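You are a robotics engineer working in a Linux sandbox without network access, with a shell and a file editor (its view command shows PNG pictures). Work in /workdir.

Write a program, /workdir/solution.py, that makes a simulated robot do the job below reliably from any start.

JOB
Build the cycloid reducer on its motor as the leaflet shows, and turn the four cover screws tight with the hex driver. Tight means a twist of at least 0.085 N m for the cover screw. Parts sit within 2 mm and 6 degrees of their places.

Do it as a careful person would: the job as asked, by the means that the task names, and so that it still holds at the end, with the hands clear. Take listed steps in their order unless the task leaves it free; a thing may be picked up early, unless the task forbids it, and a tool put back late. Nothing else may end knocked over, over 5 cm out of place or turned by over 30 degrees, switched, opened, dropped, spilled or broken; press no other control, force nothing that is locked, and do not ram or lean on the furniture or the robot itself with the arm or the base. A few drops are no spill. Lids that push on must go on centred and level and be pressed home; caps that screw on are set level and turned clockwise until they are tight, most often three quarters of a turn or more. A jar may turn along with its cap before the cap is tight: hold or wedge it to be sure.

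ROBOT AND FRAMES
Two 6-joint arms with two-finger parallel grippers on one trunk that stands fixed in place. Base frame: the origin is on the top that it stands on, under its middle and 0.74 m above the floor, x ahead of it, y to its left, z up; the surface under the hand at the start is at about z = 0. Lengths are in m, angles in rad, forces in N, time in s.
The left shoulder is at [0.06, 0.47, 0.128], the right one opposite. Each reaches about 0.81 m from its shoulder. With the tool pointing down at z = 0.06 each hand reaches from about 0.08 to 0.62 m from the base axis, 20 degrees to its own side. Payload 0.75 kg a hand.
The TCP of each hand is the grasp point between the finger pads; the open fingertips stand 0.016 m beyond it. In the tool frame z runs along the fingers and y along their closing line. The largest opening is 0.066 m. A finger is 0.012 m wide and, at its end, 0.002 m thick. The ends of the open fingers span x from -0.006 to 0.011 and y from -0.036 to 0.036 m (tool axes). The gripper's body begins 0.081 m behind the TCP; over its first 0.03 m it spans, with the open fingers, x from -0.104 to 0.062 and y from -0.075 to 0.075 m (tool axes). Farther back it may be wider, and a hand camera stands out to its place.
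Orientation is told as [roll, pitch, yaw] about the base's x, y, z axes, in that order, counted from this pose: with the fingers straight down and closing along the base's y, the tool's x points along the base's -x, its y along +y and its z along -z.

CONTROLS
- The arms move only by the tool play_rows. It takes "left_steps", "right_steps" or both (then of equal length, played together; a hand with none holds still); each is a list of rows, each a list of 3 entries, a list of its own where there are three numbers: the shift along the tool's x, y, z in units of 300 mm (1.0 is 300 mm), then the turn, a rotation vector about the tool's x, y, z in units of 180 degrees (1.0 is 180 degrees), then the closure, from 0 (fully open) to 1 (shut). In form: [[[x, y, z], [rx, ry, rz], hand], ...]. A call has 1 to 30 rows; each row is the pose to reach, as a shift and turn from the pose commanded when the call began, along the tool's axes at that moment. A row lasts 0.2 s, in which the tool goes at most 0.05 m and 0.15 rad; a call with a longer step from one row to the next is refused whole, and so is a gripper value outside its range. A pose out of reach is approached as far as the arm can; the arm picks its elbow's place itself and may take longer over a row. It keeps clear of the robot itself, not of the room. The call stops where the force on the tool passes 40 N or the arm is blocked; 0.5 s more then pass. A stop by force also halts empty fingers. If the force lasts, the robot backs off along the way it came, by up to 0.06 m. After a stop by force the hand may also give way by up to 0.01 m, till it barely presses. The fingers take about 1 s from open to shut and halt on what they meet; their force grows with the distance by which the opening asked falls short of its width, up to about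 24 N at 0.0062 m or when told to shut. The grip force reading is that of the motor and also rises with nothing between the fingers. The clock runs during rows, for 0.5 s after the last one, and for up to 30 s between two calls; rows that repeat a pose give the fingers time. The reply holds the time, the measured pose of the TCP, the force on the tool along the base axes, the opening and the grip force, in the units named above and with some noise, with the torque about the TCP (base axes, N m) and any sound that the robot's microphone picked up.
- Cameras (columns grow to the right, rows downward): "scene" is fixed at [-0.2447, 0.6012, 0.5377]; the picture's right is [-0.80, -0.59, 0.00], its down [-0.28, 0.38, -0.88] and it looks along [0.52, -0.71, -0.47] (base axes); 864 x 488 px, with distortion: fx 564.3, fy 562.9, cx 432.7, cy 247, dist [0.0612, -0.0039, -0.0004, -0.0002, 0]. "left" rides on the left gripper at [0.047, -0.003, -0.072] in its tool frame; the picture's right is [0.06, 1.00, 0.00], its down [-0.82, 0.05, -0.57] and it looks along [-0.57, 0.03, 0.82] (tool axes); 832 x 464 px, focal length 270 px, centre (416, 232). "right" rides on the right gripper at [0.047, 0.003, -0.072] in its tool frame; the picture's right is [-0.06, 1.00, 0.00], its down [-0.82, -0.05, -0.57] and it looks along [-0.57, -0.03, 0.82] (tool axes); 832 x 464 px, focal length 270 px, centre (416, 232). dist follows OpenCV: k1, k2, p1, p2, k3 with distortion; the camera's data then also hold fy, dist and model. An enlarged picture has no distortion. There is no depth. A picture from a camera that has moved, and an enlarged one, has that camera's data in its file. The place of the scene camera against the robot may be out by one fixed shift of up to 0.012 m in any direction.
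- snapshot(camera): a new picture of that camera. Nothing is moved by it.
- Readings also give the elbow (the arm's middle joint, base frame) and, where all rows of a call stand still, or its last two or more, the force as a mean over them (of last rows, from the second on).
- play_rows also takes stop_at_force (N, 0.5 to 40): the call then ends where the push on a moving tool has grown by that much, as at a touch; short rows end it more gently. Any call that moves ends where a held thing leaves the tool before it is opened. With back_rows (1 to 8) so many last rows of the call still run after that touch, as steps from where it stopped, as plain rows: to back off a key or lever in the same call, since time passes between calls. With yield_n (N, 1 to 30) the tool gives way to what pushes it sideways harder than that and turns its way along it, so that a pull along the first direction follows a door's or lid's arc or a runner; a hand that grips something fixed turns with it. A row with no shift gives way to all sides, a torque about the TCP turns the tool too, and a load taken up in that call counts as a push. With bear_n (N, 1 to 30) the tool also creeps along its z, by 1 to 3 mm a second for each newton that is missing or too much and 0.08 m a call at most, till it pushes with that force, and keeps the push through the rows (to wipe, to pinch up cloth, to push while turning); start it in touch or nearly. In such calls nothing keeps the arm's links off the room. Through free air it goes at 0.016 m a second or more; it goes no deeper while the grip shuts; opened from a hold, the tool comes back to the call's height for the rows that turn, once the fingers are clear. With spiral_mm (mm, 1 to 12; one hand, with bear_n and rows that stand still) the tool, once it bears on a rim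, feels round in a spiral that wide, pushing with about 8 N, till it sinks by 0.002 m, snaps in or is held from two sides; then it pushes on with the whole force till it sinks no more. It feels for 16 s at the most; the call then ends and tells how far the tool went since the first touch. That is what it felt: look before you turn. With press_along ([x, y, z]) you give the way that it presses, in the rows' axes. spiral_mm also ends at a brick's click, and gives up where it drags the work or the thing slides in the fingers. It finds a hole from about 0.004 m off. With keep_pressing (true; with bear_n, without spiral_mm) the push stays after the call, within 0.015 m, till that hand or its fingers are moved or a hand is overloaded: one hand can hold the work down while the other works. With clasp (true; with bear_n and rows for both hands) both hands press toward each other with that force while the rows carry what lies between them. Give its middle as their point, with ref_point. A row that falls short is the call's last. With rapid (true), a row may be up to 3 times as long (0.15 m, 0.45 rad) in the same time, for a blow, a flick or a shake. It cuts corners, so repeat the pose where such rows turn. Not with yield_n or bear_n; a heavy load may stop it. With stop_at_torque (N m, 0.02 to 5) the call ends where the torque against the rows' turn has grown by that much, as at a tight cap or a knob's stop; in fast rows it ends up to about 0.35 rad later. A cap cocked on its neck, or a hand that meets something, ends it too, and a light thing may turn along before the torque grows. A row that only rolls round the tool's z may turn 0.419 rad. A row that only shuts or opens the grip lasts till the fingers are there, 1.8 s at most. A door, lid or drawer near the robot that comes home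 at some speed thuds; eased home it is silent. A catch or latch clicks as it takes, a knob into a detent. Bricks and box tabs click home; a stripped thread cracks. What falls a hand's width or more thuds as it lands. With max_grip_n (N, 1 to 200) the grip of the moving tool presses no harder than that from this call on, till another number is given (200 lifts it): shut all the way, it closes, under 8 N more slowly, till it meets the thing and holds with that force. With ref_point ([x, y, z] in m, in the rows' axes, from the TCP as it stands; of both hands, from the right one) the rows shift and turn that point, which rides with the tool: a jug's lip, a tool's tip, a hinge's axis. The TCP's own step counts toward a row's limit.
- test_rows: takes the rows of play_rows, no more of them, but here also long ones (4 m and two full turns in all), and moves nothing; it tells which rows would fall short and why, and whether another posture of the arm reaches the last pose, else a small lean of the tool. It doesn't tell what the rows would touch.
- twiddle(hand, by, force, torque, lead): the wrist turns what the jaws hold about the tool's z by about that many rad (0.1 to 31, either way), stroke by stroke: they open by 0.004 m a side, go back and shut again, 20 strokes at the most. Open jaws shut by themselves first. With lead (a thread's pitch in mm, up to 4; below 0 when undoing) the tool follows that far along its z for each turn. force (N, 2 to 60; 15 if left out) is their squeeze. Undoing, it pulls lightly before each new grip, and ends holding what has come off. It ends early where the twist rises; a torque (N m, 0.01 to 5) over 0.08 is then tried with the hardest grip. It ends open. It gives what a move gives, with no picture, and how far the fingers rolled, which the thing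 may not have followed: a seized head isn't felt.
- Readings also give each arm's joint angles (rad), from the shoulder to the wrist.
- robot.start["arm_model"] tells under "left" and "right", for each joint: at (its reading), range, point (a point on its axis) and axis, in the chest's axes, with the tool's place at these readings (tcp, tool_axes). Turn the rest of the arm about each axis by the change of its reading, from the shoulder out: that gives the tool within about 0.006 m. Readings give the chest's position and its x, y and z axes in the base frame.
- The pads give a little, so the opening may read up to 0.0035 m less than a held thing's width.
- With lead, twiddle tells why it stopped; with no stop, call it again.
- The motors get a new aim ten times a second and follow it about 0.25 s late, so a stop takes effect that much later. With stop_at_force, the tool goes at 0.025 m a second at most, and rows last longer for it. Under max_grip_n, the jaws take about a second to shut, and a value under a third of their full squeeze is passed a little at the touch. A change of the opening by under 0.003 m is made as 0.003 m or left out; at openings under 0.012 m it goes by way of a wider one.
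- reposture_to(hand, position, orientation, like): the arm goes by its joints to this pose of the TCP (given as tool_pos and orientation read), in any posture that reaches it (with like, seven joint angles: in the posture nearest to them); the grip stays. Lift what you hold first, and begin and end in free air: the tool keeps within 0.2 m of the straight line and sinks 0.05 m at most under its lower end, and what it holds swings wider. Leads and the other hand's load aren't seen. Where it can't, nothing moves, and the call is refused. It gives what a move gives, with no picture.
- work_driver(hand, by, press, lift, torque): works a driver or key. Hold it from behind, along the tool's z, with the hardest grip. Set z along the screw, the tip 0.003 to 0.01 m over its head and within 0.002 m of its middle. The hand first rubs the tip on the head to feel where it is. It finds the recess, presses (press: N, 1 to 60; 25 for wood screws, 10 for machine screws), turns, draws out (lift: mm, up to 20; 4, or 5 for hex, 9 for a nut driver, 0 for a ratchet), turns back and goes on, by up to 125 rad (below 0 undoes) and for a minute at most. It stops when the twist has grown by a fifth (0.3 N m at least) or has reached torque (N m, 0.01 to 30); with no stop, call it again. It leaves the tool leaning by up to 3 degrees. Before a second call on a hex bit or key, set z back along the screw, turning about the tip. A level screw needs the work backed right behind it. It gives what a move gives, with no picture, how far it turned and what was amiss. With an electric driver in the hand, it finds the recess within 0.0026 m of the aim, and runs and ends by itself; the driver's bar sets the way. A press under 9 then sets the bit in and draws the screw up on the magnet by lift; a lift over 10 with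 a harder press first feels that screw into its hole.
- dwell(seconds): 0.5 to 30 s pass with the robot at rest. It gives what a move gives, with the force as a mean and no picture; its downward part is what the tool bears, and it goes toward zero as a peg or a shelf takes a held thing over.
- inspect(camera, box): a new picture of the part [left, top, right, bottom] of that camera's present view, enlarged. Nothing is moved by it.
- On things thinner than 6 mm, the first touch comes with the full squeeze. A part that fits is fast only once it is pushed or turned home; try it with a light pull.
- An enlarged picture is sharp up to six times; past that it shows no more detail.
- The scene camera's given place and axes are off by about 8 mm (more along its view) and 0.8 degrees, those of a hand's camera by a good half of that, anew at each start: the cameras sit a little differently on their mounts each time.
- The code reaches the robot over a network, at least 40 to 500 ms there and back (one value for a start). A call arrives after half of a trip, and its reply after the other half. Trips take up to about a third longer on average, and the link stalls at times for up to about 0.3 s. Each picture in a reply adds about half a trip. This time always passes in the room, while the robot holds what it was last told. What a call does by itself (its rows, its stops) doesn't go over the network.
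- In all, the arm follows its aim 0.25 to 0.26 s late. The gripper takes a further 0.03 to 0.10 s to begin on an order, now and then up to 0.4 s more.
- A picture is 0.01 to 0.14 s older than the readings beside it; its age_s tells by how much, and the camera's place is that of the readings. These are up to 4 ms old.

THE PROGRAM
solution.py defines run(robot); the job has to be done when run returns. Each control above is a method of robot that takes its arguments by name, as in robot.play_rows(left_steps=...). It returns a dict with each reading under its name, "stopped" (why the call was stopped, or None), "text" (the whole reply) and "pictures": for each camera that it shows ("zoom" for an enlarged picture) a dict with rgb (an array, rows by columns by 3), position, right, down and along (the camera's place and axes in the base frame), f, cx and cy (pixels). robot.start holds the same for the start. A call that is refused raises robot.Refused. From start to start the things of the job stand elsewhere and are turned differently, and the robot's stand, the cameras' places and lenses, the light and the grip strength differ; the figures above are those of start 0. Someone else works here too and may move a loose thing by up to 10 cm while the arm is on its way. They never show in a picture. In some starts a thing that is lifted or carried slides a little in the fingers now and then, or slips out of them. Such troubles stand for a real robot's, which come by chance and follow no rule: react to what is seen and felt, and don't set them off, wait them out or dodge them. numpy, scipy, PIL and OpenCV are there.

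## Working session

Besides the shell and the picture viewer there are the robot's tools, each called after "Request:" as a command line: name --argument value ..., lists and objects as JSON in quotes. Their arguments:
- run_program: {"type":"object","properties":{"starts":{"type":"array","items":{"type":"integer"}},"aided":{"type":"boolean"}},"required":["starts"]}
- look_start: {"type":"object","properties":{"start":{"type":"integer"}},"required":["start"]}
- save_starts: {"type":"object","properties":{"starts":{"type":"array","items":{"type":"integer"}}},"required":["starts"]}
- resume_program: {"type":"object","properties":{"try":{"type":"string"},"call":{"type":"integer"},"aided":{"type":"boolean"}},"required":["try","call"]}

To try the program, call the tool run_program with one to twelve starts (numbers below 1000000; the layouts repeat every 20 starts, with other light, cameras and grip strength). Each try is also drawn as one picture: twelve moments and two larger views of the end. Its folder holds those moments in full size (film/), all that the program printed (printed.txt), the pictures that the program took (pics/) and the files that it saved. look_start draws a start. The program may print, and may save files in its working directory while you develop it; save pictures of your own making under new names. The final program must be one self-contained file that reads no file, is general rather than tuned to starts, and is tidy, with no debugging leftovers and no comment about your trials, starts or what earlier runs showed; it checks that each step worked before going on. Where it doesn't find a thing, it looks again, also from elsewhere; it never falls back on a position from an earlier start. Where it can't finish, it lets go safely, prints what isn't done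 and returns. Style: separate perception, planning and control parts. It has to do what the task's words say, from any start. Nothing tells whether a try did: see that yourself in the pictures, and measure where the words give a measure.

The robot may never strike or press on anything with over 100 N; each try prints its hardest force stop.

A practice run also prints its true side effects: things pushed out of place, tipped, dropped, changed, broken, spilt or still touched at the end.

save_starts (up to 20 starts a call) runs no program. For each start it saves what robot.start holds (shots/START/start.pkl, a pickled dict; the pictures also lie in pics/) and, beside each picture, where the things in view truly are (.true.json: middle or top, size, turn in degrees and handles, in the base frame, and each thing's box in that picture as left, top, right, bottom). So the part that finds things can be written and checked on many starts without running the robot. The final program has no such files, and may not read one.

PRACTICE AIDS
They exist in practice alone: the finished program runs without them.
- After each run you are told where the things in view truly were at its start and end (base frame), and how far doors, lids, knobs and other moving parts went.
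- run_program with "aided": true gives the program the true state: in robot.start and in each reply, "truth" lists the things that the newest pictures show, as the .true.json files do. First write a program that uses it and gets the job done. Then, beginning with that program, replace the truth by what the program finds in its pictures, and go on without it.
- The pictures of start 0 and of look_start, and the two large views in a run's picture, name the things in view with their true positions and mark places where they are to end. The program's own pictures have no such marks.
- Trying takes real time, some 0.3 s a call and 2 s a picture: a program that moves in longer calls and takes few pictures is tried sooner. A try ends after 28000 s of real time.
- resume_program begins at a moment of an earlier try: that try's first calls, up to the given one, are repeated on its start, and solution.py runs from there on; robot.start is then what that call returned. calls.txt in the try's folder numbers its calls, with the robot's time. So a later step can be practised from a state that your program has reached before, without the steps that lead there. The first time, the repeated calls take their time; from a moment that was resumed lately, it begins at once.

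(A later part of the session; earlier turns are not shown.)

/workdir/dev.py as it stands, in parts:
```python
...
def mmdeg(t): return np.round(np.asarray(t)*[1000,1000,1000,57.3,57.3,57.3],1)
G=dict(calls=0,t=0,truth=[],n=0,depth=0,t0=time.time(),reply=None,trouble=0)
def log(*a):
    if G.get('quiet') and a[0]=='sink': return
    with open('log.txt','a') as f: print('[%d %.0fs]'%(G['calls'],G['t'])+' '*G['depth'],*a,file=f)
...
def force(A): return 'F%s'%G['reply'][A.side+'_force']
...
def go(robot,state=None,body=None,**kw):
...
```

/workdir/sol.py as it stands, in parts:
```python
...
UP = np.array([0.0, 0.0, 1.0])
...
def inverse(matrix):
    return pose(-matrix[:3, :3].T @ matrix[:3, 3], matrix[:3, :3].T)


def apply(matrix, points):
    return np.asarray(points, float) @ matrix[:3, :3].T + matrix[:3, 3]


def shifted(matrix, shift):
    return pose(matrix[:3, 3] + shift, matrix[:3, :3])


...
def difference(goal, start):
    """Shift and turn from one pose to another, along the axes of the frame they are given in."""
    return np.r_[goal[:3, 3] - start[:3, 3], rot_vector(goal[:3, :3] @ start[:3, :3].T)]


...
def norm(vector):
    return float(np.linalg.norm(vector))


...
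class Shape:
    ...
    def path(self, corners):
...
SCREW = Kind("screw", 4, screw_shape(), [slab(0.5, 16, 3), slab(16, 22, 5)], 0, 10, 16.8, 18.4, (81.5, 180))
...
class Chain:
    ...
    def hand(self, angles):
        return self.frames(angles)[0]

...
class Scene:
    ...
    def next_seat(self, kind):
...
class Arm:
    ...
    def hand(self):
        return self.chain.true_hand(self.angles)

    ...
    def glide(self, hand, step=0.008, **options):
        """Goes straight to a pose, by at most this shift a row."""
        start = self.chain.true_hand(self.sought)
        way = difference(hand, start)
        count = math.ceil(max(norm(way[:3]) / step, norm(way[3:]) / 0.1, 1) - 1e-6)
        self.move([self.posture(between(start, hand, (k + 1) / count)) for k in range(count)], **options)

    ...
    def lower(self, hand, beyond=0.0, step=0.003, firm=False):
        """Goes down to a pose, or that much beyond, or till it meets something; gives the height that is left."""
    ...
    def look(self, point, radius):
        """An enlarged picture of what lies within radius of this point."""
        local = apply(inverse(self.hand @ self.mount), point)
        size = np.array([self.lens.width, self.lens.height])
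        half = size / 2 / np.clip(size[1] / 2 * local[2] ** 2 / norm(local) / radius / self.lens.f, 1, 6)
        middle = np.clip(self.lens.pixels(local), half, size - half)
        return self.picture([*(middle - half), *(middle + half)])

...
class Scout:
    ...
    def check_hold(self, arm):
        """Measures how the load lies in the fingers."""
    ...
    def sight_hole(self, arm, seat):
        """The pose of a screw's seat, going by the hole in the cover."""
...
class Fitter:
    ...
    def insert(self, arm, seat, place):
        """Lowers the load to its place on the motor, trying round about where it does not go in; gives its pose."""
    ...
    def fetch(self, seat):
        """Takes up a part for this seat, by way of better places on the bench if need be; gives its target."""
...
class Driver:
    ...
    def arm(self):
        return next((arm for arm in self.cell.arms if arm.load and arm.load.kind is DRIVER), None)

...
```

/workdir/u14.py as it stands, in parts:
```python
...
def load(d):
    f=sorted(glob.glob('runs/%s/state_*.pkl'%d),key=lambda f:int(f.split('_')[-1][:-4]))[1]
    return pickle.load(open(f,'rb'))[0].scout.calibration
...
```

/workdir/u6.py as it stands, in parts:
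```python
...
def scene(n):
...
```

```bash
cd /workdir && cat dev.py stub.py build.py rep.py; cat u63.py
```

```text
"""dev harness: logs, overlays, resumable state"""
import os,sys,pickle,time,traceback,copy
import sol
from sol import *
from s3 import NAMES
np.set_printoptions(linewidth=200,suppress=True,precision=1)
def mmdeg(t): return np.round(np.asarray(t)*[1000,1000,1000,57.3,57.3,57.3],1)
G=dict(calls=0,t=0,truth=[],n=0,depth=0,t0=time.time(),reply=None,trouble=0)
def log(*a):
    if G.get('quiet') and a[0]=='sink': return
    with open('log.txt','a') as f: print('[%d %.0fs]'%(G['calls'],G['t'])+' '*G['depth'],*a,file=f)
class Spy:
    def __init__(s,r): s.r=r;s.start=r.start;s.Refused=r.Refused
    def __getattr__(s,k):
        if k.startswith('__'): raise AttributeError(k)
        def f(**kw):
            if time.time()-G['t0']>G.get('max_real',4000): raise SystemExit_()
            G['calls']+=1;r=getattr(s.r,k)(**kw);G['t']=r.get('time',G['t'])
            if 'truth' in r and r.get('pictures'): G['truth']=r['truth']
            if 'left_force' in r: G['reply']=r
            x=[l for l in r['text'].split('\n') if l and not l.startswith(('stops so far','time','left_','right_','chest','left joints','right joints'))]
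            if x and k!='inspect': log('TEXT',k,' | '.join(x)[:300])
            return r
        return f
def overlay(view,shape,T,im=None,col=(255,0,255),r=12):
    im=view.rgb[...,::-1].copy() if im is None else im
    cs,_=cv2.findContours(view.blocked,cv2.RETR_LIST,cv2.CHAIN_APPROX_SIMPLE);cv2.drawContours(im,cs,-1,(0,160,255),1)
    _,px,_=visible_edges(view,shape,T)
    for u in px: cv2.circle(im,tuple(np.round((u-0.5)*16).astype(int).tolist()),r,col,-1,cv2.LINE_AA,4)
    return im
def vstate(s):
    d={k:v for k,v in s.__dict__.items() if k not in('colours','_blurred','rgb','blocked')}
    d['jpg']=cv2.imencode('.jpg',s.rgb,[1,97,cv2.IMWRITE_JPEG_SAMPLING_FACTOR,cv2.IMWRITE_JPEG_SAMPLING_FACTOR_444])[1];d['png']=cv2.imencode('.png',s.blocked)[1];return d
def vload(s,d):
    s.__dict__.update(d);s.rgb=cv2.imdecode(s.__dict__.pop('jpg'),1);s.blocked=cv2.imdecode(s.__dict__.pop('png'),0);s._blurred={}
View.__getstate__=vstate;View.__setstate__=vload
def kind_named(n): return getattr(sol,n.upper())
Kind.__reduce__=lambda s:(kind_named,(s.name,))
def terr(kind,T):
    c=apply(T,kind.middle);ts=[t for t in G['truth'] if NAMES.get(t['name'])==kind.name]
    if not ts: return ''
    t=min(ts,key=lambda t:norm(c-t['centre']));s='true-err %s'%((c-t['centre'])*1000)
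    if kind.period and kind is not DRIVER: s+=' yaw %.1f'%(wrap(heading(T[:3,0])-(t['yaw']+{'cam':0,'cover':0}.get(kind.name,30))*DEG,kind.period)/DEG)
    return s+' tilt %s'%t['tilt']
nest=[0]
def spyfit(name,describe):
    old=getattr(sol,name)
    def f(*a,**kw):
        nest[0]+=1;t=time.process_time()
        try: r=old(*a,**kw)
        finally: nest[0]-=1
        if nest[0]==0:
            G['n']+=1;view,shape,guess,kind=describe(*a);os.makedirs('fits',exist_ok=True);fn='fits/%03d_%s%s'%(G['n'],name[4:],'_'+kind.name if kind else '')
            cv2.imwrite(fn+'.jpg',overlay(view,shape,r.pose));pickle.dump((name,a,kw,r.pose,G['truth']),open(fn+'.pkl','wb'))
            c=kind.middle if kind else np.zeros(3)
            log(fn[5:],'%.2f/%d'%(r.share,r.count),mmdeg(difference(r.pose@pose(c),guess@pose(c))),terr(kind,r.pose) if kind else '','%.1fs'%(time.process_time()-t))
        return r
    setattr(sol,name,f)
def spy(cls,name,before=None,after=None):
    old=getattr(cls,name)
    def f(*a,**kw):
        if before: log(name,before(*a,**kw))
        G['depth']+=1
        try: r=old(*a,**kw)
        finally: G['depth']-=1
        if after: log(name,'->',after(r,*a,**kw))
        return r
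    setattr(cls,name,f)
def force(A): return 'F%s'%G['reply'][A.side+'_force']
def lean(H): return 'lean %.0f'%(math.acos(min(1,-H[2,2]))/DEG)
def install():
    spyfit('fit_fingers',lambda v,h,o:(v,finger_shape(o),h,None))
    spyfit('fit_motor',lambda v,s,g,*r:(v,s,g,None))
    spyfit('fit_resting',lambda v,k,p,*a:(v,k.shape_at(p),p,k))
    spyfit('fit_fallen',lambda v,k,p,*a:(v,k.shape_at(p),p,k))
    spyfit('fit_placed',lambda v,k,p,*a:(v,k.shape_at(p),p,k))
    spyfit('fit_held',lambda v,k,h,g,*a:(v,held_screw_shape() if k is SCREW else k.shape,h@g,k))
    spyfit('fit_assembly',lambda v,s,m,*a:(v,s,m,None))
    spyfit('fit_seated',lambda v,k,s,*a:(v,head_shape() if k is SCREW else k.shape,s,k))
    spy(Arm,'sink',after=lambda r,A,H,h:'%s trim %s'%(mmdeg(difference(A.hand,shifted(H,h*UP))),A.trim[:3]*1000))
    spy(Arm,'renew_aim',lambda A:'known %s %s'%(A.aim_known,mmdeg(difference(A.chain.hand(A.sought),A.reading)+A.trim)))
    spy(Arm,'lower',after=lambda r,A,H,*a,**k:'%s %s'%(mmdeg(difference(A.hand,H)),force(A)))
    spy(Arm,'circle',after=lambda r,A,H,*a:'%s %s %s'%(mmdeg(difference(A.hand,H)),force(A),a[1:]))
    spy(Arm,'push',after=lambda r,A,H,*a:'%s %s'%(mmdeg(difference(A.hand,H)),force(A)))
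    spy(Fitter,'take',lambda s,A,t,g:'%s %s at %s %s cost %.1f'%(A.side,t.kind.name,np.round(t.middle*1000),lean(t.pose@g.hand),g.cost),lambda r,s,A,*a:'w %.1f'%(A.opening*1000))
    spy(Fitter,'set_down',lambda s,A,T:T[:3,3]*1000)
    spy(Fitter,'insert',lambda s,A,*a:'%s %s'%(A.side,lean(A.hand)))
    spy(Fitter,'press_home',lambda s,t,*a:'',lambda r,*a:r.side)
    spy(Fitter,'fit',lambda s,seat:'===== %s %d'%(seat.kind.name,len(s.scene.seated(seat.kind))))
    spy(Scene,'find_parts',after=lambda r,s,v:'%s'%{k.name:len(s.loose(k)) for k in PARTS if s.loose(k)})
    spy(Scene,'find_fixtures',after=lambda r,s,v:'%s %s'%(r,{k:(np.round(p[:2,3]*1000).tolist(),round(heading(p[:3,0])/DEG)) for k,p in s.fixtures.items()}))
    def tz(top): return [t['foot_top_z'][1] for t in G['truth'] if t['name']=='cover screw' and norm(np.array(t['centre'][:2])-top[:2])<.018]
    def ty(top): return [t['yaw'] for t in G['truth'] if t['name']=='cover screw' and norm(np.array(t['centre'][:2])-top[:2])<.018]
    def hd(s): return mmdeg(pose_twist(inverse(s.first_hold)@s.arm.held))
    oldpo=Driver.poise
    def poise(s,p,y):
        G['quiet']=1
        try: oldpo(s,p,y)
        finally: G['quiet']=0
        G['poised']=s.tip-p
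    Driver.poise=poise
    oldpk=Driver.set_bit
    def set_bit(s,k):
        top=k.top;m=s.aim.shift;y0=k.yaw;r=oldpk(s,k)
        log('peck yaw %.0f (%s) aim %s poised %s tip %s %s left %.1f T %s held %s %s hy %.0f'%(y0/DEG,[round(wrap(y0-(y+30)*DEG,SIXTH)/DEG) for y in ty(top)],m[:2]*1000,G['poised'][:2]*1000,(s.tip-top)*1000,'in' if r else 'OUT',k.left*1000,tz(top),hd(s),tq(s.arm),heading(s.arm.hand[:3,1])/DEG));return r
    Driver.set_bit=set_bit
    def tq(A): return 'Q%.2f'%G['reply'][A.side+'_torque'][2]
    oldre=Driver.resists
    def resists(s):
        r=oldre(s);G.setdefault('steps',[]).append('%.2f%s'%(s.arm.twist,'!'*bool(r)));return r
    Driver.resists=resists
    spy(Driver,'turn',after=lambda r,s,k,e:'%.0f tip %s %s %s'%(e/DEG,(s.tip-k.top)*1000,('STOP yaw %.0f turned %.0f'%(k.yaw/DEG,k.turned/DEG))*r,' '.join(G.pop('steps',[]))))
    spy(Aim,'learn',lambda s,sh,e:'' if 0 else '%s %s'%(s.shift[:2]*1000,sh[:2]*1000)) if G.get('aims') else 0
    spy(Driver,'sight',after=lambda r,s,sc,*y:'left %.1f T %s'%(r.left*1000,tz(r.top)))
    spy(Driver,'enter_stand',lambda s,m,y:'seen-rest %s'%((m-apply(s.scene.tool.pose,STAND_DEPTH*UP))*1000),lambda r,s,m,y:'shift %s tip %s hy %.0f'%((r-m)*1000,(s.tip-m)*1000,heading(s.arm.hand[:3,1])/DEG))
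    spyfit('fit_hole',lambda v,m,r:(v,Shape(0.3).ring(3.4,0),pose(m),None))
    oldct=sol.cam_twist
    def cam_twist(v,seat):
        r=oldct(v,seat);G['n']+=1;fn='fits/%03d_camtwist'%G['n'];P=seat@pose(rotation=rot_z(r))
        cv2.imwrite(fn+'.jpg',overlay(v,CAM.shape,P));pickle.dump(('cam_twist',(v,seat),{},P,G['truth']),open(fn+'.pkl','wb'))
        log(fn[5:],'%.1f'%(r/DEG),'true',[wrap(t['yaw']+90,360) for t in G['truth'] if NAMES.get(t['name'])=='cam']);return r
    sol.cam_twist=cam_twist
    spy(Driver,'stow',lambda s:'')
    spy(Driver,'draw_out',lambda s,k:'',lambda r,s,k:'tip %s %s'%((s.tip-k.top)*1000,force(s.arm)))
    spy(Driver,'tighten',lambda s,sc:'===== %d left'%len(sc))
    old=Job.back_off
    def back_off(s):
        G['trouble']+=1;log('TROUBLE',repr(sys.exc_info()[1]));
        if G['trouble']>G.get('max_trouble',99): raise SystemExit_()
        return old(s)
    Job.back_off=back_off
    oldp=Job.persist
    def persist(s,step,tries):
        r=s.robot;s.robot=None
        for A in s.cell.arms: A.robot=None
        pickle.dump((s,G['n']),open('state_%d.pkl'%G['calls'],'wb'));s.robot=r
        for A in s.cell.arms: A.robot=r
        if G.get('until') and G['until'](s): raise SystemExit_()
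        return oldp(s,step,tries)
    Job.persist=persist
class SystemExit_(Exception): pass
def go(robot,state=None,body=None,**kw):
    G.update(kw,t0=time.time());install();robot=Spy(robot)
    try:
        if state is None: body(Job(robot)) if body else sol.run(robot)
        else:
            job,G['n']=pickle.load(open(state,'rb'));job.robot=robot
            for A in job.cell.arms: A.robot=robot
            job.driver.__dict__={**Driver(job.cell,job.scout,job.fitter).__dict__,**job.driver.__dict__}
            job.__dict__.setdefault('cam_true',True);Thing.doubts=0;Arm.lens_shift=np.zeros(3)
            G['calls']=int(state.split('_')[-1][:-4])
            if body: body(job)
            else:
                Scout.get_bearings=lambda s:None;Job.__new__=lambda c,*a:job if a else object.__new__(c);Job.__init__=lambda s,r:None
                sol.run(robot)
    except SystemExit_: print('stopped by dev')
    except Exception: log(traceback.format_exc());print(traceback.format_exc()[-600:])
    print('calls',G['calls'],'sim %.0f'%G['t'],'real %.0f'%(time.time()-G['t0']),'troubles',G['trouble'])
import sys; sys.path.insert(0,'/workdir'); import dev
def run(robot): dev.go(robot,max_trouble=14,max_real=8500,aims=0)
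import glob,sys
src=''.join(open(f).read() for f in sorted(glob.glob('/workdir/src/*.py')))
open('/workdir/sol.py','w').write(src.rstrip()+'\n')
import sys,glob,re
for d in sorted(glob.glob('runs/%s_start*'%sys.argv[1]),key=lambda d:int(d.split('start')[1])):
    L=open(d+'/log.txt').read().split('\n');pk=[l for l in L if 'peck' in l]
    t=[l.split(']')[0].split()[1] for l in L if 'tighten =====' in l]
    print('##',d[5:],'L%d'%(int(d.split('start')[1])%20),'pecks %d/%d'%(sum(' in ' in l for l in pk),len(pk)),'stows',sum('stow' in l for l in L),'tighten at',t[:1],open(d+'/printed.txt').read().strip().split('\n')[-2:])
    for l in L:
        if re.search('TROUBLE|Traceback|Error|force on the tool|heard|left the tool|renew_aim known True',l): print('   ',l[:150])
from dev import *
import glob,sys
for d in sys.argv[1:]:
    fs=sorted(glob.glob(d+'/fits/*.pkl'));rows=[]
    for k,f in enumerate(fs):
        if 'held_screw' in f and 'assembly' in fs[k+1] and 'hole' in fs[k+2]:
            _,a,_,S,tr=pickle.load(open(f,'rb'));_,b,_,M,_=pickle.load(open(fs[k+1],'rb'));_,c,_,H,tr2=pickle.load(open(fs[k+2],'rb'))
            ts=[t for t in tr if t['name']=='cover screw'];t=min(ts,key=lambda t:norm(apply(S,SCREW.middle)-t['centre']))
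            e=(apply(S,SCREW.middle)-t['centre'])*1000
            cov=[t for t in tr2 if 'cover' in t['name'] and 'screw' not in t['name']]
            mid=np.round((np.array(cov[0]['centre'][:2])-(.02,.02))/.05)*.05+.02
            hole=mid+np.sign(H[:2,3]-mid)*.052
            eh=(H[:2,3]-hole)*1000;ea=(c[1][:2]-hole)*1000
            print(f.split('/')[-1][:3],'screw err',e,'tilt',t['tilt'],'axis',S[:2,2]/DEG,'| hole err',eh,'asm',ea,'z %.1f'%(H[2,3]*1000),'diff',eh-e[:2],'ray',(H[:2,3]-a[0].camera[:2,3])/(a[0].camera[2,3]-H[2,3])*10,cov[0]['centre'],cov[0]['yaw'])
```

```bash
cd /workdir && grep -n "fit ===== screw" runs/077_start181/log.txt | head; awk '/fit ===== screw 0/{f=1} f{print; n++} n>75{exit}' runs/077_start181/log.txt | cut -c1-170; cat runs/078_start181/printed.txt | head -30; cat solution.py
```

```text
194:[523 880s] fit ===== screw 0
267:[714 1150s] fit ===== screw 0
282:[749 1213s] fit ===== screw 1
364:[963 1527s] fit ===== screw 1
441:[1151 1804s] fit ===== screw 1
464:[1213 1921s] fit ===== screw 2
487:[1274 2028s] fit ===== screw 3
[523 880s] fit ===== screw 0
[526 885s]  087_fallen_screw 0.97/197 [-1.2 -0.3  0.  -0.  -0.  -1.4] true-err [ 6.  -1.4  0.5] tilt 81 0.1s
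[526 885s]  take right screw at [ 99. -41.   5.] lean 32 cost 0.0
[529 892s]   088_resting_screw 0.98/123 [ 0.8 -0.1 -0.  -0.  -0.  -0.2] true-err [ 6.8 -1.4  0.5] tilt 81 0.0s
[532 897s]   sink -> [ 0.8  1.4  1.3  0.5 -0.2 -0.2] trim [-0.9 -0.9 -0.6]
[537 905s]   lower -> [-1.1 -0.6  1.  -0.1  0.1  0.1] F[1.6, -2.9, 7.8]
[539 908s]  take -> w 8.6
[540 913s]  insert right lean 50
[541 913s]   089_held_screw 0.76/242 [-0.4 -0.1 -2.4 -0.3 -0.2  0. ] true-err [ 8.6 -2.1  0.4] tilt 1 0.2s
[542 913s]   090_assembly 0.66/205 [ 1.4  0.4 -0.4 -0.1  0.3 -0.5]  0.4s
[543 913s]   091_hole 0.76/70 [ 0.7 -0.8  0.  -0.  -0.   0. ]  0.0s
[546 920s]   sink -> [ 0.3 -0.1  0.8  0.1 -0.1 -0.1] trim [ 0.2 -0.3 -0.8]
[552 928s]   lower -> [ 0.9  0.6  5.4  0.4 -0.4 -0.1] F[-0.6, 0.8, 6.9]
[554 930s]   092_held_screw 0.90/229 [ 0.7  0.3  3.7  2.  -4.7  0.1] true-err [ 8.4 -2.2  0.2] tilt 5 0.2s
[555 930s]   093_assembly 0.72/190 [ 1.2 -0.2  1.9 -0.2  1.1 -0.1]  0.4s
[556 930s]   094_hole 0.70/70 [ 0.2  0.7  0.   0.  -0.   0. ]  0.0s
[559 937s]   sink -> [-0.1  0.   0.1 -0.1  0.1  0.2] trim [-0.1  0.3 -1.5]
[564 943s]   lower -> [ 0.8  1.8  7.3  0.4 -0.5  0.5] F[-0.2, 2.9, 7.6]
[566 945s]   095_held_screw 0.88/223 [-0.   0.   0.1  0.1 -0.1  0. ] true-err [ 8.8 -2.1  0.3] tilt 1 0.2s
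[567 945s]   096_assembly 0.80/218 [ 1.1 -0.4  1.3 -0.2  1.  -0.2]  0.4s
[568 945s]   097_hole 0.71/70 [ 0.4  0.8  0.   0.  -0.   0. ]  0.0s
[571 952s]   sink -> [ 0.2 -0.5  0.1 -0.2 -0.  -0. ] trim [-0.2 -0.8 -1.1]
[575 957s]   lower -> [ 0.6 -0.1  8.   0.5 -0.4 -0.1] F[-0.9, -1.6, 4.9]
[577 959s]   098_held_screw 0.89/229 [-0.  -0.   0.  -0.2  0.1  0. ] true-err [ 8.5 -2.2 -0. ] tilt 1 0.2s
[578 959s]   099_assembly 0.81/199 [ 1.1 -0.   1.2 -0.3  1.  -0.2]  0.4s
[579 959s]   100_hole 0.70/70 [ 0.4  0.4  0.   0.  -0.   0. ]  0.0s
[582 966s]   sink -> [-0.4  0.8  0.1 -0.  -0.   0.3] trim [ 0.4 -0.6 -1.4]
[586 972s]   lower -> [ 0.7  0.2  7.9  0.3 -0.4  0. ] F[-1.0, -0.7, 7.3]
[588 973s]   101_held_screw 0.86/229 [-0.  -0.   0.  -0.1  0.1 -0. ] true-err [ 8.8 -2.5  0.2] tilt 1 0.2s
[589 973s]   102_assembly 0.81/221 [ 1.3 -0.1  1.4 -0.3  0.9 -0.2]  0.4s
[590 973s]   103_hole 0.70/70 [ 0.1  0.6  0.   0.  -0.   0. ]  0.0s
[593 980s]   sink -> [ 0.5 -0.6 -0.4  0.1 -0.1 -0. ] trim [-0.4 -0.2 -1.2]
[597 985s]   lower -> [ 0.8  1.   7.9  0.3 -0.4  0.2] F[0.4, 2.0, 6.1]
[599 987s]   104_held_screw 0.86/229 [ 0.  -0.  -0.  -0.1  0.  -0. ] true-err [ 8.2 -1.8  0.7] tilt 1 0.2s
[600 987s]   105_assembly 0.80/204 [ 1.2  0.   1.5 -0.3  0.9 -0.2]  0.4s
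[601 987s]   106_hole 0.80/70 [ 0.4  0.2  0.   0.  -0.  -0. ]  0.0s
[604 994s]   sink -> [-0.2  0.   1.2  0.1 -0.1  0.1] trim [ 0.2 -0.5 -1.2]
[608 999s]   lower -> [ 0.5  0.6  7.7  0.5 -0.5  0.1] F[0.4, -2.3, 5.9]
[610 1001s]   107_held_screw 0.86/229 [-0.  0.  0.  0.  0. -0.] true-err [ 8.8 -2.3  0.3] tilt 1 0.2s
[611 1001s]   108_assembly 0.78/232 [ 1.3 -0.1  1.6 -0.2  1.  -0.2]  0.4s
[612 1001s]   109_hole 0.71/70 [ 0.1  0.6  0.   0.  -0.   0. ]  0.0s
[615 1008s]   sink -> [-0.1 -0.1 -0.3 -0.   0.1 -0. ] trim [-0.  -0.6 -1.6]
[619 1013s]   lower -> [ 0.9  0.6  7.9  0.3 -0.3 -0. ] F[-0.3, 0.6, 7.2]
[621 1014s]   110_held_screw 0.84/229 [-0.  -0.   0.  -0.   0.   0.1] true-err [ 8.3 -1.9  0.2] tilt 1 0.2s
[622 1014s]   111_assembly 0.82/202 [ 1.2 -0.1  1.5 -0.3  1.  -0.2]  0.4s
[623 1014s]   112_hole 0.74/70 [ 0.4  0.   0.  -0.  -0.   0. ]  0.0s
[626 1021s]   sink -> [-0.4  0.3  1.8 -0.   0.1 -0. ] trim [ 0.5 -0.7 -0.1]
[630 1027s]   lower -> [ 0.3 -0.2  8.   0.4 -0.2 -0.3] F[-1.3, 0.8, 5.1]
[632 1028s]   113_held_screw 0.86/229 [ 0.   0.  -0.1  0.   0.1 -0. ] true-err [ 8.7 -1.7  0.6] tilt 1 0.2s
[633 1028s]   114_assembly 0.84/201 [ 1.2 -0.   1.4 -0.3  0.9 -0.2]  0.4s
[634 1028s]   115_hole 0.71/70 [ 0.3  0.4  0.   0.  -0.   0. ]  0.0s
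[637 1035s]   sink -> [ 0.4 -0.3 -1.  -0.3 -0.2  0. ] trim [-0.5 -0.3 -0.1]
[641 1041s]   lower -> [-0.7  1.3  7.9  0.3  0.2  0.1] F[-0.3, 1.2, 5.2]
[643 1042s]   116_held_screw 0.86/229 [-0.  -0.   0.1  0.  -0.  -0. ] true-err [ 7.9 -1.8 -0.3] tilt 1 0.2s
[644 1042s]   117_assembly 0.83/224 [ 0.9 -0.1  1.5 -0.3  0.9 -0.1]  0.4s
[645 1042s]   118_hole 0.76/70 [ 0.7 -0.   0.  -0.  -0.   0. ]  0.0s
[648 1049s]   sink -> [ 0.3 -0.2 -1.6 -0.5  0.2  0. ] trim [ 0.5 -0.1 -0.1]
[652 1055s]   lower -> [ 1.9  0.7  7.7  0.3 -0.7  0. ] F[-0.5, 1.9, 5.8]
[654 1057s]   119_held_screw 0.85/229 [ 0.   0.  -0.  -0.   0.1 -0. ] true-err [ 8.7 -2.6 -0.3] tilt 1 0.2s
[655 1057s]   120_assembly 0.83/200 [ 1.2 -0.2  1.5 -0.3  1.  -0.1]  0.4s
[656 1057s]   121_hole 0.73/70 [ 0.2 -0.   0.  -0.  -0.   0. ]  0.0s
[659 1064s]   sink -> [ 0.2 -0.1  0.7 -0.1 -0.2  0.2] trim [-0.  -0.6  0. ]
[663 1069s]   lower -> [ 0.9 -0.1  7.9  0.1 -0.5  0. ] F[0.3, 2.0, 5.2]
[665 1070s]   122_held_screw 0.87/229 [-0.  -0.   0.1  0.  -0.  -0. ] true-err [ 8.  -1.8  0.3] tilt 1 0.2s
[666 1070s]   123_assembly 0.76/213 [ 1.1  0.1  1.5 -0.3  1.  -0.1]  0.4s
[667 1070s]   124_hole 0.70/70 [ 0.5  0.5  0.   0.  -0.   0. ]  0.0s
[670 1078s]   sink -> [ 0.   0.   0.1 -0.1 -0.1 -0. ] trim [ 0.  -0.3 -0.5]
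[674 1083s]   lower -> [ 0.5 -0.2  8.2 -0.1 -0.3 -0.1] F[-2.2, -7.0, 6.0]
[675 1084s] TROUBLE Trouble('the screw does not go in')
[676 1086s] set_down [ 380.6 -214.6    2.9]
[680 1097s]  sink -> [ 0.1  0.1  0.5 -0.1  0.1  0.1] trim [-0.5 -0.2 -0.4]
[683 1101s]  lower -> [-1.2 -0.3 -0.6  0.1 -0.2 -0.1] F[1.0, -0.8, 7.3]
[714 1150s] find_parts -> {'screw': 4}
[714 1150s] fit ===== screw 0
[717 1158s]  125_fallen_screw 0.97/206 [ 0.   0.1 -0.6 -0.  -0.   0.5] true-err [ 5.9 -2.8 -0.1] tilt 81 0.1s
[717 1158s]  take right screw at [ 391. -221.    5.] lean 32 cost 0.0
[('reducer cover', [0.271, 0.07, 0.096], 0, [0.086, 0.106]), ('cover screw', [0.326, 0.019, 0.104], 0, [0.093, 0.115]), ('cover screw', [0.196, -0.077, 0.004], 81, [-0.004, 0.012]), ('cover screw', [0.171, -0.219, 0.004], 81, [-0.004, 0.012]), ('cover screw', [0.378, 0.037, 0.004], 81, [-0.003, 0.011])]
import cv2,numpy as np
def run(robot):
    r=robot.inspect(camera='right',box=[316,90,516,201.5]);cv2.imwrite('a.png',r['pictures']['zoom']['rgb'][...,::-1])
    print([(t['name'],t['centre'],t['tilt'],t.get('foot_top_z')) for t in r['truth'] if 'cover' in t['name']])
    r=robot.snapshot(camera='scene');cv2.imwrite('b.png',r['pictures']['scene']['rgb'][...,::-1])
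    p=r['pictures']['scene'];d=np.array([.322,.018,.1])-p['position'];u=p['cx']+p['f']*(d@p['right'])/(d@p['along']);v=p['cy']+p['f']*(d@p['down'])/(d@p['along'])
    r=robot.inspect(camera='scene',box=[u-72,v-41,u+72,v+41]);cv2.imwrite('c.png',r['pictures']['zoom']['rgb'][...,::-1])
    r=robot.snapshot(camera='left');cv2.imwrite('d.png',r['pictures']['left']['rgb'][...,::-1])
```

```bash
cd /workdir && python3 u63.py runs/077_start181 | cut -c1-220 | head -30; cat u40.py u64.py
```

```text
089 screw err [ 8.6 -2.1  0.4] tilt 1 axis [-0.6  0.1] | hole err [ 8.9 -2.9] asm [ 8.2 -2.1] z 92.1 diff [ 0.3 -0.8] ray [3.  0.9] [0.27, 0.069, 0.096] -90.0
092 screw err [ 8.4 -2.2  0.2] tilt 5 axis [-4.8 -1.8] | hole err [ 9.  -1.7] asm [ 8.9 -2.3] z 93.8 diff [0.7 0.5] ray [2.7 1.1] [0.271, 0.07, 0.096] -90.0
095 screw err [ 8.8 -2.1  0.3] tilt 1 axis [0.9 0.2] | hole err [ 8.9 -1.6] asm [ 8.6 -2.5] z 93.3 diff [0.2 0.5] ray [2.  0.7] [0.271, 0.07, 0.096] -90.0
098 screw err [ 8.5 -2.2 -0. ] tilt 1 axis [0.8 0.6] | hole err [ 9.  -1.7] asm [ 8.6 -2.1] z 93.4 diff [0.4 0.5] ray [2.  0.7] [0.271, 0.07, 0.096] -90.0
101 screw err [ 8.8 -2.5  0.2] tilt 1 axis [1.3 0.7] | hole err [ 8.8 -1.6] asm [ 8.7 -2.2] z 93.5 diff [-0.   0.9] ray [2.  0.7] [0.271, 0.07, 0.096] -90.0
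104 screw err [ 8.2 -1.8  0.7] tilt 1 axis [0.6 0.7] | hole err [ 9.1 -1.8] asm [ 8.7 -2.1] z 93.6 diff [0.9 0. ] ray [2.1 0.7] [0.271, 0.07, 0.096] -90.0
107 screw err [ 8.8 -2.3  0.3] tilt 1 axis [1.  0.3] | hole err [ 9.  -1.6] asm [ 8.9 -2.2] z 93.6 diff [0.2 0.7] ray [2.1 0.8] [0.271, 0.07, 0.096] -90.0
110 screw err [ 8.3 -1.9  0.2] tilt 1 axis [0.7 0.4] | hole err [ 9.1 -2.1] asm [ 8.7 -2.1] z 93.6 diff [ 0.8 -0.3] ray [2.1 0.7] [0.271, 0.07, 0.096] -90.0
113 screw err [ 8.7 -1.7  0.6] tilt 1 axis [ 0.9 -0. ] | hole err [ 9.  -1.6] asm [ 8.6 -2.1] z 93.6 diff [0.2 0.1] ray [2.  0.9] [0.271, 0.07, 0.096] -90.0
116 screw err [ 7.9 -1.8 -0.3] tilt 1 axis [0.9 0.2] | hole err [ 9.1 -2.2] asm [ 8.4 -2.1] z 93.6 diff [ 1.2 -0.4] ray [2.2 0.7] [0.271, 0.07, 0.096] -90.0
119 screw err [ 8.7 -2.6 -0.3] tilt 1 axis [0.9 0.1] | hole err [ 9.  -2.2] asm [ 8.8 -2.2] z 93.6 diff [0.3 0.4] ray [2.1 0.8] [0.271, 0.07, 0.096] -90.0
122 screw err [ 8.  -1.8  0.3] tilt 1 axis [0.9 0.3] | hole err [ 9.1 -1.5] asm [ 8.6 -2. ] z 93.5 diff [1.1 0.3] ray [2.2 0.8] [0.271, 0.07, 0.096] -90.0
128 screw err [ 6.9 -0.6  0.7] tilt 1 axis [0.7 0.5] | hole err [ 7.1 -0.9] asm [ 6.6 -1.1] z 93.6 diff [ 0.2 -0.3] ray [-2.5  1.8] [0.271, 0.07, 0.096] -90.0
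136 screw err [ 7.  -0.4  0.4] tilt 1 axis [-0.1 -0.8] | hole err [ 7.9 -0.7] asm [ 8.  -0.9] z 93.7 diff [ 0.9 -0.3] ray [-1.   2.9] [0.271, 0.07, 0.096] -90.0
139 screw err [ 7.3 -0.2  1. ] tilt 1 axis [-0.2 -0.4] | hole err [ 8.3 -0.5] asm [ 8.1 -0.6] z 94.0 diff [ 0.9 -0.3] ray [-1.1  2.6] [0.271, 0.07, 0.096] -90.0
142 screw err [ 7.8 -0.7  0.1] tilt 0 axis [0.2 0.4] | hole err [ 8.2 -0.5] asm [ 8.1 -1. ] z 94.2 diff [0.4 0.2] ray [-1.2  2.7] [0.271, 0.07, 0.096] -90.0
145 screw err [ 7.3 -0.5 -0.1] tilt 1 axis [0.1 1. ] | hole err [ 8.  -0.3] asm [ 8.  -0.8] z 93.8 diff [0.7 0.2] ray [-1.   2.8] [0.271, 0.07, 0.096] -90.0
148 screw err [ 7.5 -1.   0.6] tilt 1 axis [0.1 0.5] | hole err [ 8.1 -0.5] asm [ 8.  -0.8] z 93.8 diff [0.6 0.5] ray [-1.1  2.7] [0.271, 0.07, 0.096] -90.0
151 screw err [ 7.6 -0.6  0.9] tilt 1 axis [0.3 1.1] | hole err [ 8.2 -0.5] asm [ 8.  -0.7] z 93.9 diff [0.6 0.1] ray [-1.1  2.9] [0.271, 0.07, 0.096] -90.0
154 screw err [ 7.3 -0.7  0.2] tilt 1 axis [0.2 0.6] | hole err [ 8.4 -0.4] asm [ 8.1 -0.6] z 93.9 diff [1.  0.3] ray [-1.2  2.9] [0.271, 0.07, 0.096] -90.0
157 screw err [ 8.1 -0.4  0.6] tilt 1 axis [0.2 0.8] | hole err [ 8.  -0.4] asm [ 8.1 -0.9] z 94.0 diff [-0.1  0.1] ray [-1.3  3. ] [0.271, 0.07, 0.096] -90.0
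160 screw err [ 7.3 -1.1  0.3] tilt 1 axis [-0.1  0.5] | hole err [ 8.2 -0.3] asm [ 8.1 -0.8] z 93.7 diff [0.9 0.7] ray [-1.2  3. ] [0.271, 0.07, 0.096] -90.0
163 screw err [ 7.7 -0.3  0.6] tilt 1 axis [0.2 0.4] | hole err [ 8.  -0.7] asm [ 8.1 -1.1] z 93.9 diff [ 0.2 -0.4] ray [-1.1  2.9] [0.271, 0.07, 0.096] -90.0
166 screw err [ 7.4 -0.7  0.9] tilt 1 axis [-0.3  0.2] | hole err [ 8.  -0.6] asm [ 8.4 -0.8] z 93.9 diff [0.5 0.2] ray [-1.2  3. ] [0.271, 0.07, 0.096] -90.0
169 screw err [ 7.4 -1.1  0.8] tilt 1 axis [0.1 0.4] | hole err [ 8.1 -0.6] asm [ 8.3 -0.7] z 93.9 diff [0.7 0.5] ray [-1.2  2.8] [0.271, 0.07, 0.096] -90.0
174 screw err [ 9.1 -1.6  0.1] tilt 1 axis [-1.2 -0.4] | hole err [ 9.3 -1. ] asm [ 9.2 -1.5] z 92.7 diff [0.2 0.6] ray [2.7 1.6] [0.271, 0.07, 0.096] -90.0
177 screw err [ 9.6 -1.5 -0.1] tilt 0 axis [ 0.3 -0.4] | hole err [ 9.5 -0.9] asm [ 9.3 -1.6] z 92.6 diff [-0.   0.5] ray [2.4 1.7] [0.271, 0.07, 0.096] -90.0
180 screw err [ 9.  -1.2  0.1] tilt 1 axis [0.6 0.1] | hole err [ 9.2 -1.1] asm [ 9.3 -1.3] z 93.2 diff [0.2 0.1] ray [2.2 1.6] [0.271, 0.07, 0.096] -90.0
183 screw err [ 9.  -1.6  0.2] tilt 1 axis [0.8 0.5] | hole err [ 9.5 -0.9] asm [ 9.  -1.2] z 92.0 diff [0.5 0.7] ray [2.2 1.5] [0.271, 0.07, 0.096] -90.0
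186 screw err [ 8.8 -1.5 -0.3] tilt 1 axis [0.6 0.2] | hole err [ 9.3 -1. ] asm [ 9.3 -1.3] z 93.0 diff [0.5 0.5] ray [2.3 1.7] [0.271, 0.07, 0.096] -90.0
import re,glob,sys
for f in sorted(glob.glob(sys.argv[1]+'/log.txt')):
    L=open(f).read().split('\n');out=[];cur=None
    for l in L:
        m=re.search(r'===== (\w+) (\d)',l)
        if m: kind=m.group(1);cur=None
        m=re.search(r'insert (\w+) lean (\d+)',l)
        if m: cur=[kind,m.group(1)[0],m.group(2),0];out.append(cur)
        if cur and 'sink' in l: cur[3]+=1
        if cur and 'placed_' in l: cur.append(re.search(r'placed_\w+ (\S+)/',l).group(1));cur=None
    print(f.split('/')[1],' '.join('%s%s:%d%s'%(c[0][:2],c[1]+c[2] if c[0]=='screw' else '',c[3],'(%s)'%c[4] if len(c)>4 and float(c[4])<.6 else '') for c in out))
import re,glob,numpy as np
num=lambda s:[float(x) for x in re.findall(r'-?\d+\.?\d*',s)]
for d in sorted(glob.glob('runs/07[357]_start*')):
    L=open(d+'/log.txt').read().split('\n');out=[];on=False;z=0
    for l in L:
        if '=====' in l: on='screw' in l
        if not on: continue
        if ' insert ' in l: out.append('\n   '+' '.join(l.split()[3:6])+':');ins=True
        elif 'take' in l or 'set_down' in l: ins=False
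        elif '_assembly' in l: z=num(l[l.index('/'):].split('[')[1])[2]
        elif 'lower ->' in l and ins:
            v=num(l.split('->')[1]);out.append('%.1f(%+.1f,F%.0f)'%(v[2],z,v[8]))
    print(d[5:],' '.join(out))
```

```bash
cd /workdir && ls runs/077_start181/*.pkl | tr '\n' ' ' | sed 's#runs/077_start181/##g'; cat > solution.py <<'EOF'
import sys; sys.path.insert(0,'/workdir'); import dev
from dev import *
def body(job):
    seat=job.scene.next_seat(SCREW);arm,place=job.fitter.fetch(seat);sc=job.scout
    def tru():
        arm.look(apply(arm.hand@arm.held,SCREW.middle),0.03)
        b=apply(arm.hand@arm.held,SCREW.middle);t=min([t for t in G['truth'] if t['name']=='cover screw'],key=lambda t:norm(b-t['centre']))
        log('TRU',np.array(t['centre'])*1000,'belief-true',(b-t['centre'])*1000,'q',np.round(arm.angles,3).tolist(),force(arm))
    for rep in range(2):
        sc.check_hold(arm);target=sc.sight_hole(arm,place);hand=target@inverse(arm.held);tru()
        for h in (.028,.022,.018,.015,.013,.011):
            arm.glide(shifted(hand,h*UP),.003);log('h',h,mmdeg(difference(arm.hand,hand)));tru()
            t2=sc.sight_hole(arm,place);log('hole moved',(t2-target)[:3,3]*1000)
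        arm.lower(hand,.001,.002);tru()
        arm.glide(shifted(hand,seat.rise*UP))
def run(robot): dev.go(robot,'/workdir/runs/077_start181/state_523.pkl',body,max_real=2400)
EOF
```

```text
state_0.pkl state_109.pkl state_1213.pkl state_1274.pkl state_1383.pkl state_143.pkl state_1612.pkl state_1771.pkl state_178.pkl state_1917.pkl state_2090.pkl state_2114.pkl state_213.pkl state_247.pkl state_283.pkl state_317.pkl state_354.pkl state_389.pkl state_394.pkl state_432.pkl state_486.pkl state_523.pkl state_74.pkl state_749.pkl 
```

Request:
resume_program --try "077_start181" --call 523 --aided true

```text
start 181: the program ran to its end; ended at 972 s after 83 calls; force stops 0; side effects: cy screw1 is still touched; picture: runs/079_start181/film.png
truly, at the start (base frame, m): ring roller middle [0.106, 0.341, 0.008], turned -65.0 degrees; ring roller middle [0.3, 0.196, 0.008], turned 143.0 degrees; ring roller middle [0.121, 0.119, 0.008], turned 72.0 degrees; ring roller middle [0.175, 0.146, 0.008], turned -127.0 degrees; ring roller middle [0.389, 0.178, 0.008], turned 81.0 degrees; ring roller middle [0.285, -0.041, 0.008], turned -165.0 degrees; ring roller middle [0.39, 0.3, 0.008], turned 36.0 degrees; eccentric cam middle [0.129, 0.072, 0.009], turned 150.0 degrees; cycloid disc middle [0.037, 0.204, 0.009], turned -173.0 degrees; output flange middle [0.221, 0.356, 0.025], turned 56.0 degrees; output bearing middle [0.353, -0.18, 0.006], turned 85.0 degrees; reducer cover middle [0.37, -0.313, 0.01], turned -113.0 degrees; cover screw middle [0.093, -0.04, 0.004], turned -166.0 degrees; cover screw middle [0.196, -0.077, 0.004], turned -14.0 degrees; cover screw middle [0.171, -0.219, 0.004], turned -72.0 degrees; cover screw middle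 [0.378, 0.037, 0.004], turned 63.0 degrees
truly, at the end (base frame, m): ring roller middle [0.289, 0.11, 0.068], turned -113.0 degrees; ring roller middle [0.27, 0.026, 0.068], turned 61.0 degrees; ring roller middle [0.227, 0.08, 0.068], turned -166.0 degrees; ring roller middle [0.313, 0.08, 0.068], turned 4.0 degrees; cycloid disc middle [0.27, 0.068, 0.069], turned -150.0 degrees; output bearing middle [0.27, 0.07, 0.088], turned 115.0 degrees; reducer cover middle [0.27, 0.069, 0.096], turned -90.0 degrees; cover screw middle [0.325, 0.019, 0.129], turned -152.0 degrees; cover screw middle [0.378, 0.037, 0.004], turned 63.0 degrees; stubby hex driver middle [0.235, -0.155, 0.067], turned -90.0 degrees; leaflet middle [0.519, 0.064, 0.133], turned -91.0 degrees
calls 606 sim 972 real 132 troubles 0
```

```bash
cd /workdir && grep -E "TRU|hole moved| h 0|lower|held" runs/079_start181/log.txt | cut -c1-200
```

```text
[537 905s]  lower -> [-0.5 -0.3  0.7  0.   0.2  0.1] F[1.3, -2.3, 9.3]
[541 914s] 089_held_screw 0.76/242 [-0.3 -0.1 -3.  -0.9 -0.2  0. ] true-err [ 8.9 -2.3 -0.3] tilt 2 0.2s
[544 914s] TRU [322.  18. 127.] belief-true [ 8.9 -1.3 -0.2] q [1.331, 0.416, 1.504, -0.919, 0.972, -1.569] F[0.7, 2.5, 3.8]
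[545 918s] h 0.028 [ 0.2  0.1 28.2  0.  -0.1 -0.1]
[546 918s] TRU [325.  17. 123.] belief-true [ 9.2 -1.6 -0. ] q [1.322, 0.416, 1.517, -0.924, 0.953, -1.546] F[1.3, 4.2, 1.4]
[548 918s] hole moved [0.1 0.1 0.3]
[549 922s] h 0.022 [ 0.1  0.2 23.2  0.1 -0.2  0.2]
[550 922s] TRU [325.  17. 118.] belief-true [ 9.  -1.4 -0.5] q [1.322, 0.422, 1.528, -0.935, 0.941, -1.528] F[0.2, 1.6, 3.7]
[552 922s] hole moved [0.2 0.6 0.8]
[553 925s] h 0.018 [ 0.3  0.  18.8  0.1 -0.2  0.1]
[554 925s] TRU [325.  17. 114.] belief-true [ 9.1 -1.6 -0.4] q [1.322, 0.427, 1.535, -0.942, 0.935, -1.517] F[-0.3, 1.3, 3.2]
[556 925s] hole moved [-0.2  0.   1. ]
[557 928s] h 0.015 [ 0.4  0.7 15.4  0.  -0.2 -0. ]
[558 928s] TRU [326.  18. 110.] belief-true [ 8.3 -2.2  0.2] q [1.322, 0.433, 1.537, -0.947, 0.931, -1.509] F[0.5, 0.8, 4.4]
[560 928s] hole moved [-0.2  0.   0.9]
[561 932s] h 0.013 [ 0.4  0.6 12.9  0.  -0.2  0. ]
[562 932s] TRU [326.  18. 108.] belief-true [ 8.3 -1.8 -0.2] q [1.322, 0.437, 1.537, -0.95, 0.928, -1.504] F[-0.5, 1.0, 3.6]
[564 932s] hole moved [-0.1  0.2  0.9]
[565 935s] h 0.011 [ 0.2  0.1 11.4  0.1 -0.2  0. ]
[566 935s] TRU [326.  17. 106.] belief-true [ 8.2 -1.2  0.4] q [1.322, 0.438, 1.541, -0.953, 0.926, -1.498] F[0.0, 1.7, 3.9]
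[568 935s] hole moved [-0.3  0.3  1.4]
[571 941s] lower -> [ 0.7  1.1  8.8  0.3 -0.5  0. ] F[0.2, 2.8, 6.5]
[572 941s] TRU [326.  18. 104.] belief-true [ 8.5 -1.2 -0.1] q [1.324, 0.444, 1.547, -0.97, 0.919, -1.479] F[0.2, 2.8, 6.5]
[574 943s] 104_held_screw 0.75/242 [ 0.1  0.1 -0.2  0.3  0.1  0. ] true-err [ 8.5 -2.  -0.4] tilt 1 0.2s
[577 943s] TRU [325.  19. 130.] belief-true [ 8.7 -2.1 -0.3] q [1.323, 0.41, 1.503, -0.913, 0.962, -1.563] F[-0.4, 1.1, -6.4]
[578 948s] h 0.028 [-0.4  0.8 28.7  0.1 -0.1 -0.2]
[579 948s] TRU [325.  19. 124.] belief-true [ 9.  -2.1 -0.1] q [1.323, 0.42, 1.506, -0.918, 0.96, -1.554] F[-0.2, -1.4, 3.3]
[581 948s] hole moved [-0.2 -0.1  0.2]
[582 951s] h 0.022 [-0.2  0.3 23.4 -0.  -0.2 -0.2]
[583 951s] TRU [325.  18. 118.] belief-true [ 8.8 -1.7 -0.5] q [1.324, 0.427, 1.517, -0.928, 0.952, -1.538] F[-0.8, 0.6, 3.1]
[585 951s] hole moved [-0.2  0.1  0.2]
[586 954s] h 0.018 [-0.1  0.2 19.7 -0.  -0.2 -0.1]
[587 954s] TRU [325.  18. 115.] belief-true [ 8.8 -1.9 -0.5] q [1.324, 0.43, 1.523, -0.935, 0.946, -1.528] F[0.2, 1.4, 3.6]
[589 954s] hole moved [-0.5 -0.7  0.2]
[590 958s] h 0.015 [-0.   0.7 16.6 -0.  -0.2 -0.1]
[591 958s] TRU [325.  18. 111.] belief-true [ 9.1 -1.6  0. ] q [1.324, 0.437, 1.525, -0.939, 0.942, -1.519] F[-0.4, 1.3, 5.0]
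[593 958s] hole moved [-0.6 -0.5  0.8]
[594 961s] h 0.013 [-0.3  0.2 14.9 -0.  -0.2 -0.1]
[595 961s] TRU [325.  18. 110.] belief-true [ 9.  -1.7 -0.2] q [1.324, 0.438, 1.528, -0.942, 0.941, -1.514] F[0.9, 0.7, 3.4]
[597 961s] hole moved [ 0.5  0.3 -4. ]
[598 964s] h 0.011 [-0.2  0.9 12.9 -0.  -0.2 -0.1]
[599 964s] TRU [325.  19. 108.] belief-true [ 9.2 -2.  -0.5] q [1.324, 0.442, 1.53, -0.946, 0.935, -1.509] F[0.0, 1.6, 3.5]
[601 964s] hole moved [-0.4 -0.7  0.7]
[604 970s] lower -> [ 0.1  1.1  8.7  0.1 -0.4  0. ] F[-1.0, 1.5, 5.2]
[605 970s] TRU [326.  19. 104.] belief-true [ 8.3 -1.7 -0.2] q [1.324, 0.446, 1.538, -0.959, 0.925, -1.493] F[-1.0, 1.5, 5.2]
```

```bash
cd /workdir && sed -n 1,30p runs/079_start181/log.txt | cut -c1-200; python3 - <<'EOF'
from dev import *
import glob
np.set_printoptions(precision=4)
for f in sorted(glob.glob('runs/079_start181/fits/*.pkl'))[2:5]:
    n,a,k,P,tr=pickle.load(open(f,'rb'));print(f);print(P)
    if n=='fit_hole': print(a[1])
job,_=pickle.load(open('runs/077_start181/state_523.pkl','rb'));print(job.scene.fixtures['motor'])
EOF
```

```text
[526 885s] 087_fallen_screw 0.97/197 [-1.  -0.2  0.1 -0.  -0.  -1.3] true-err [ 6.2 -1.3  0.6] tilt 81 0.1s
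[526 885s] take right screw at [ 99. -41.   5.] lean 32 cost 0.0
[529 892s]  088_resting_screw 0.98/124 [ 0.6 -0.4  0.3 -0.  -0.  -0.3] true-err [ 6.8 -1.7  0.9] tilt 81 0.0s
[532 897s]  sink -> [ 0.1 -0.2  0.1 -0.   0.   0. ] trim [-0.7 -0.7 -0.9]
[537 905s]  lower -> [-0.5 -0.3  0.7  0.   0.2  0.1] F[1.3, -2.3, 9.3]
[539 908s] take -> w 8.6
[541 914s] 089_held_screw 0.76/242 [-0.3 -0.1 -3.  -0.9 -0.2  0. ] true-err [ 8.9 -2.3 -0.3] tilt 2 0.2s
[542 914s] 090_assembly 0.69/206 [ 1.3  0.2 -0.5 -0.1  0.2 -0.5]  0.4s
[543 914s] 091_hole 0.73/70 [ 0.6 -0.8  0.  -0.  -0.   0. ]  0.0s
[544 914s] TRU [322.  18. 127.] belief-true [ 8.9 -1.3 -0.2] q [1.331, 0.416, 1.504, -0.919, 0.972, -1.569] F[0.7, 2.5, 3.8]
[545 918s] h 0.028 [ 0.2  0.1 28.2  0.  -0.1 -0.1]
[546 918s] TRU [325.  17. 123.] belief-true [ 9.2 -1.6 -0. ] q [1.322, 0.416, 1.517, -0.924, 0.953, -1.546] F[1.3, 4.2, 1.4]
[547 918s] 092_assembly 0.58/184 [ 1.3  0.2 -0.2 -0.1  0.3 -0.5]  0.4s
[548 918s] 093_hole 0.77/70 [ 0.6 -0.6  0.  -0.  -0.   0. ]  0.0s
[548 918s] hole moved [0.1 0.1 0.3]
[549 922s] h 0.022 [ 0.1  0.2 23.2  0.1 -0.2  0.2]
[550 922s] TRU [325.  17. 118.] belief-true [ 9.  -1.4 -0.5] q [1.322, 0.422, 1.528, -0.935, 0.941, -1.528] F[0.2, 1.6, 3.7]
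[551 922s] 094_assembly 0.57/184 [ 1.2  0.1  0.4 -0.   0.3 -0.4]  0.4s
[552 922s] 095_hole 0.69/70 [ 0.8 -0.   0.   0.  -0.   0. ]  0.0s
[552 922s] hole moved [0.2 0.6 0.8]
[553 925s] h 0.018 [ 0.3  0.  18.8  0.1 -0.2  0.1]
[554 925s] TRU [325.  17. 114.] belief-true [ 9.1 -1.6 -0.4] q [1.322, 0.427, 1.535, -0.942, 0.935, -1.517] F[-0.3, 1.3, 3.2]
[555 925s] 096_assembly 0.53/176 [ 1.   0.1  0.6 -0.   0.3 -0.4]  0.4s
[556 925s] 097_hole 0.82/62 [ 0.5 -0.7  0.  -0.  -0.  -0. ]  0.0s
[556 925s] hole moved [-0.2  0.   1. ]
[557 928s] h 0.015 [ 0.4  0.7 15.4  0.  -0.2 -0. ]
[558 928s] TRU [326.  18. 110.] belief-true [ 8.3 -2.2  0.2] q [1.322, 0.433, 1.537, -0.947, 0.931, -1.509] F[0.5, 0.8, 4.4]
[559 928s] 098_assembly 0.55/186 [ 1.2  0.1  0.5 -0.   0.4 -0.4]  0.4s
[560 928s] 099_hole 0.87/55 [ 0.4 -0.6  0.  -0.  -0.  -0. ]  0.0s
[560 928s] hole moved [-0.2  0.   0.9]
runs/079_start181/fits/089_held_screw.pkl
[[ 0.9669 -0.2549 -0.0077  0.331 ]
 [ 0.255   0.9668  0.0155  0.0165]
 [ 0.0035 -0.017   0.9999  0.1167]
 [ 0.      0.      0.      1.    ]]
runs/079_start181/fits/090_assembly.pkl
[[-0.0126  0.9999  0.0043  0.2786]
 [-0.9999 -0.0126  0.0021  0.0684]
 [ 0.0022 -0.0042  1.      0.0595]
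 [ 0.      0.      0.      1.    ]]
runs/079_start181/fits/091_hole.pkl
[[ 1.     -0.     -0.      0.3307]
 [ 0.      1.      0.      0.015 ]
 [ 0.     -0.      1.      0.0921]
 [ 0.      0.      0.      1.    ]]
[0.3301 0.0158 0.0921]
[[-0.0047  1.      0.      0.2774]
 [-1.     -0.0047  0.      0.0682]
 [ 0.      0.      1.      0.06  ]
 [ 0.      0.      0.      1.    ]]
```

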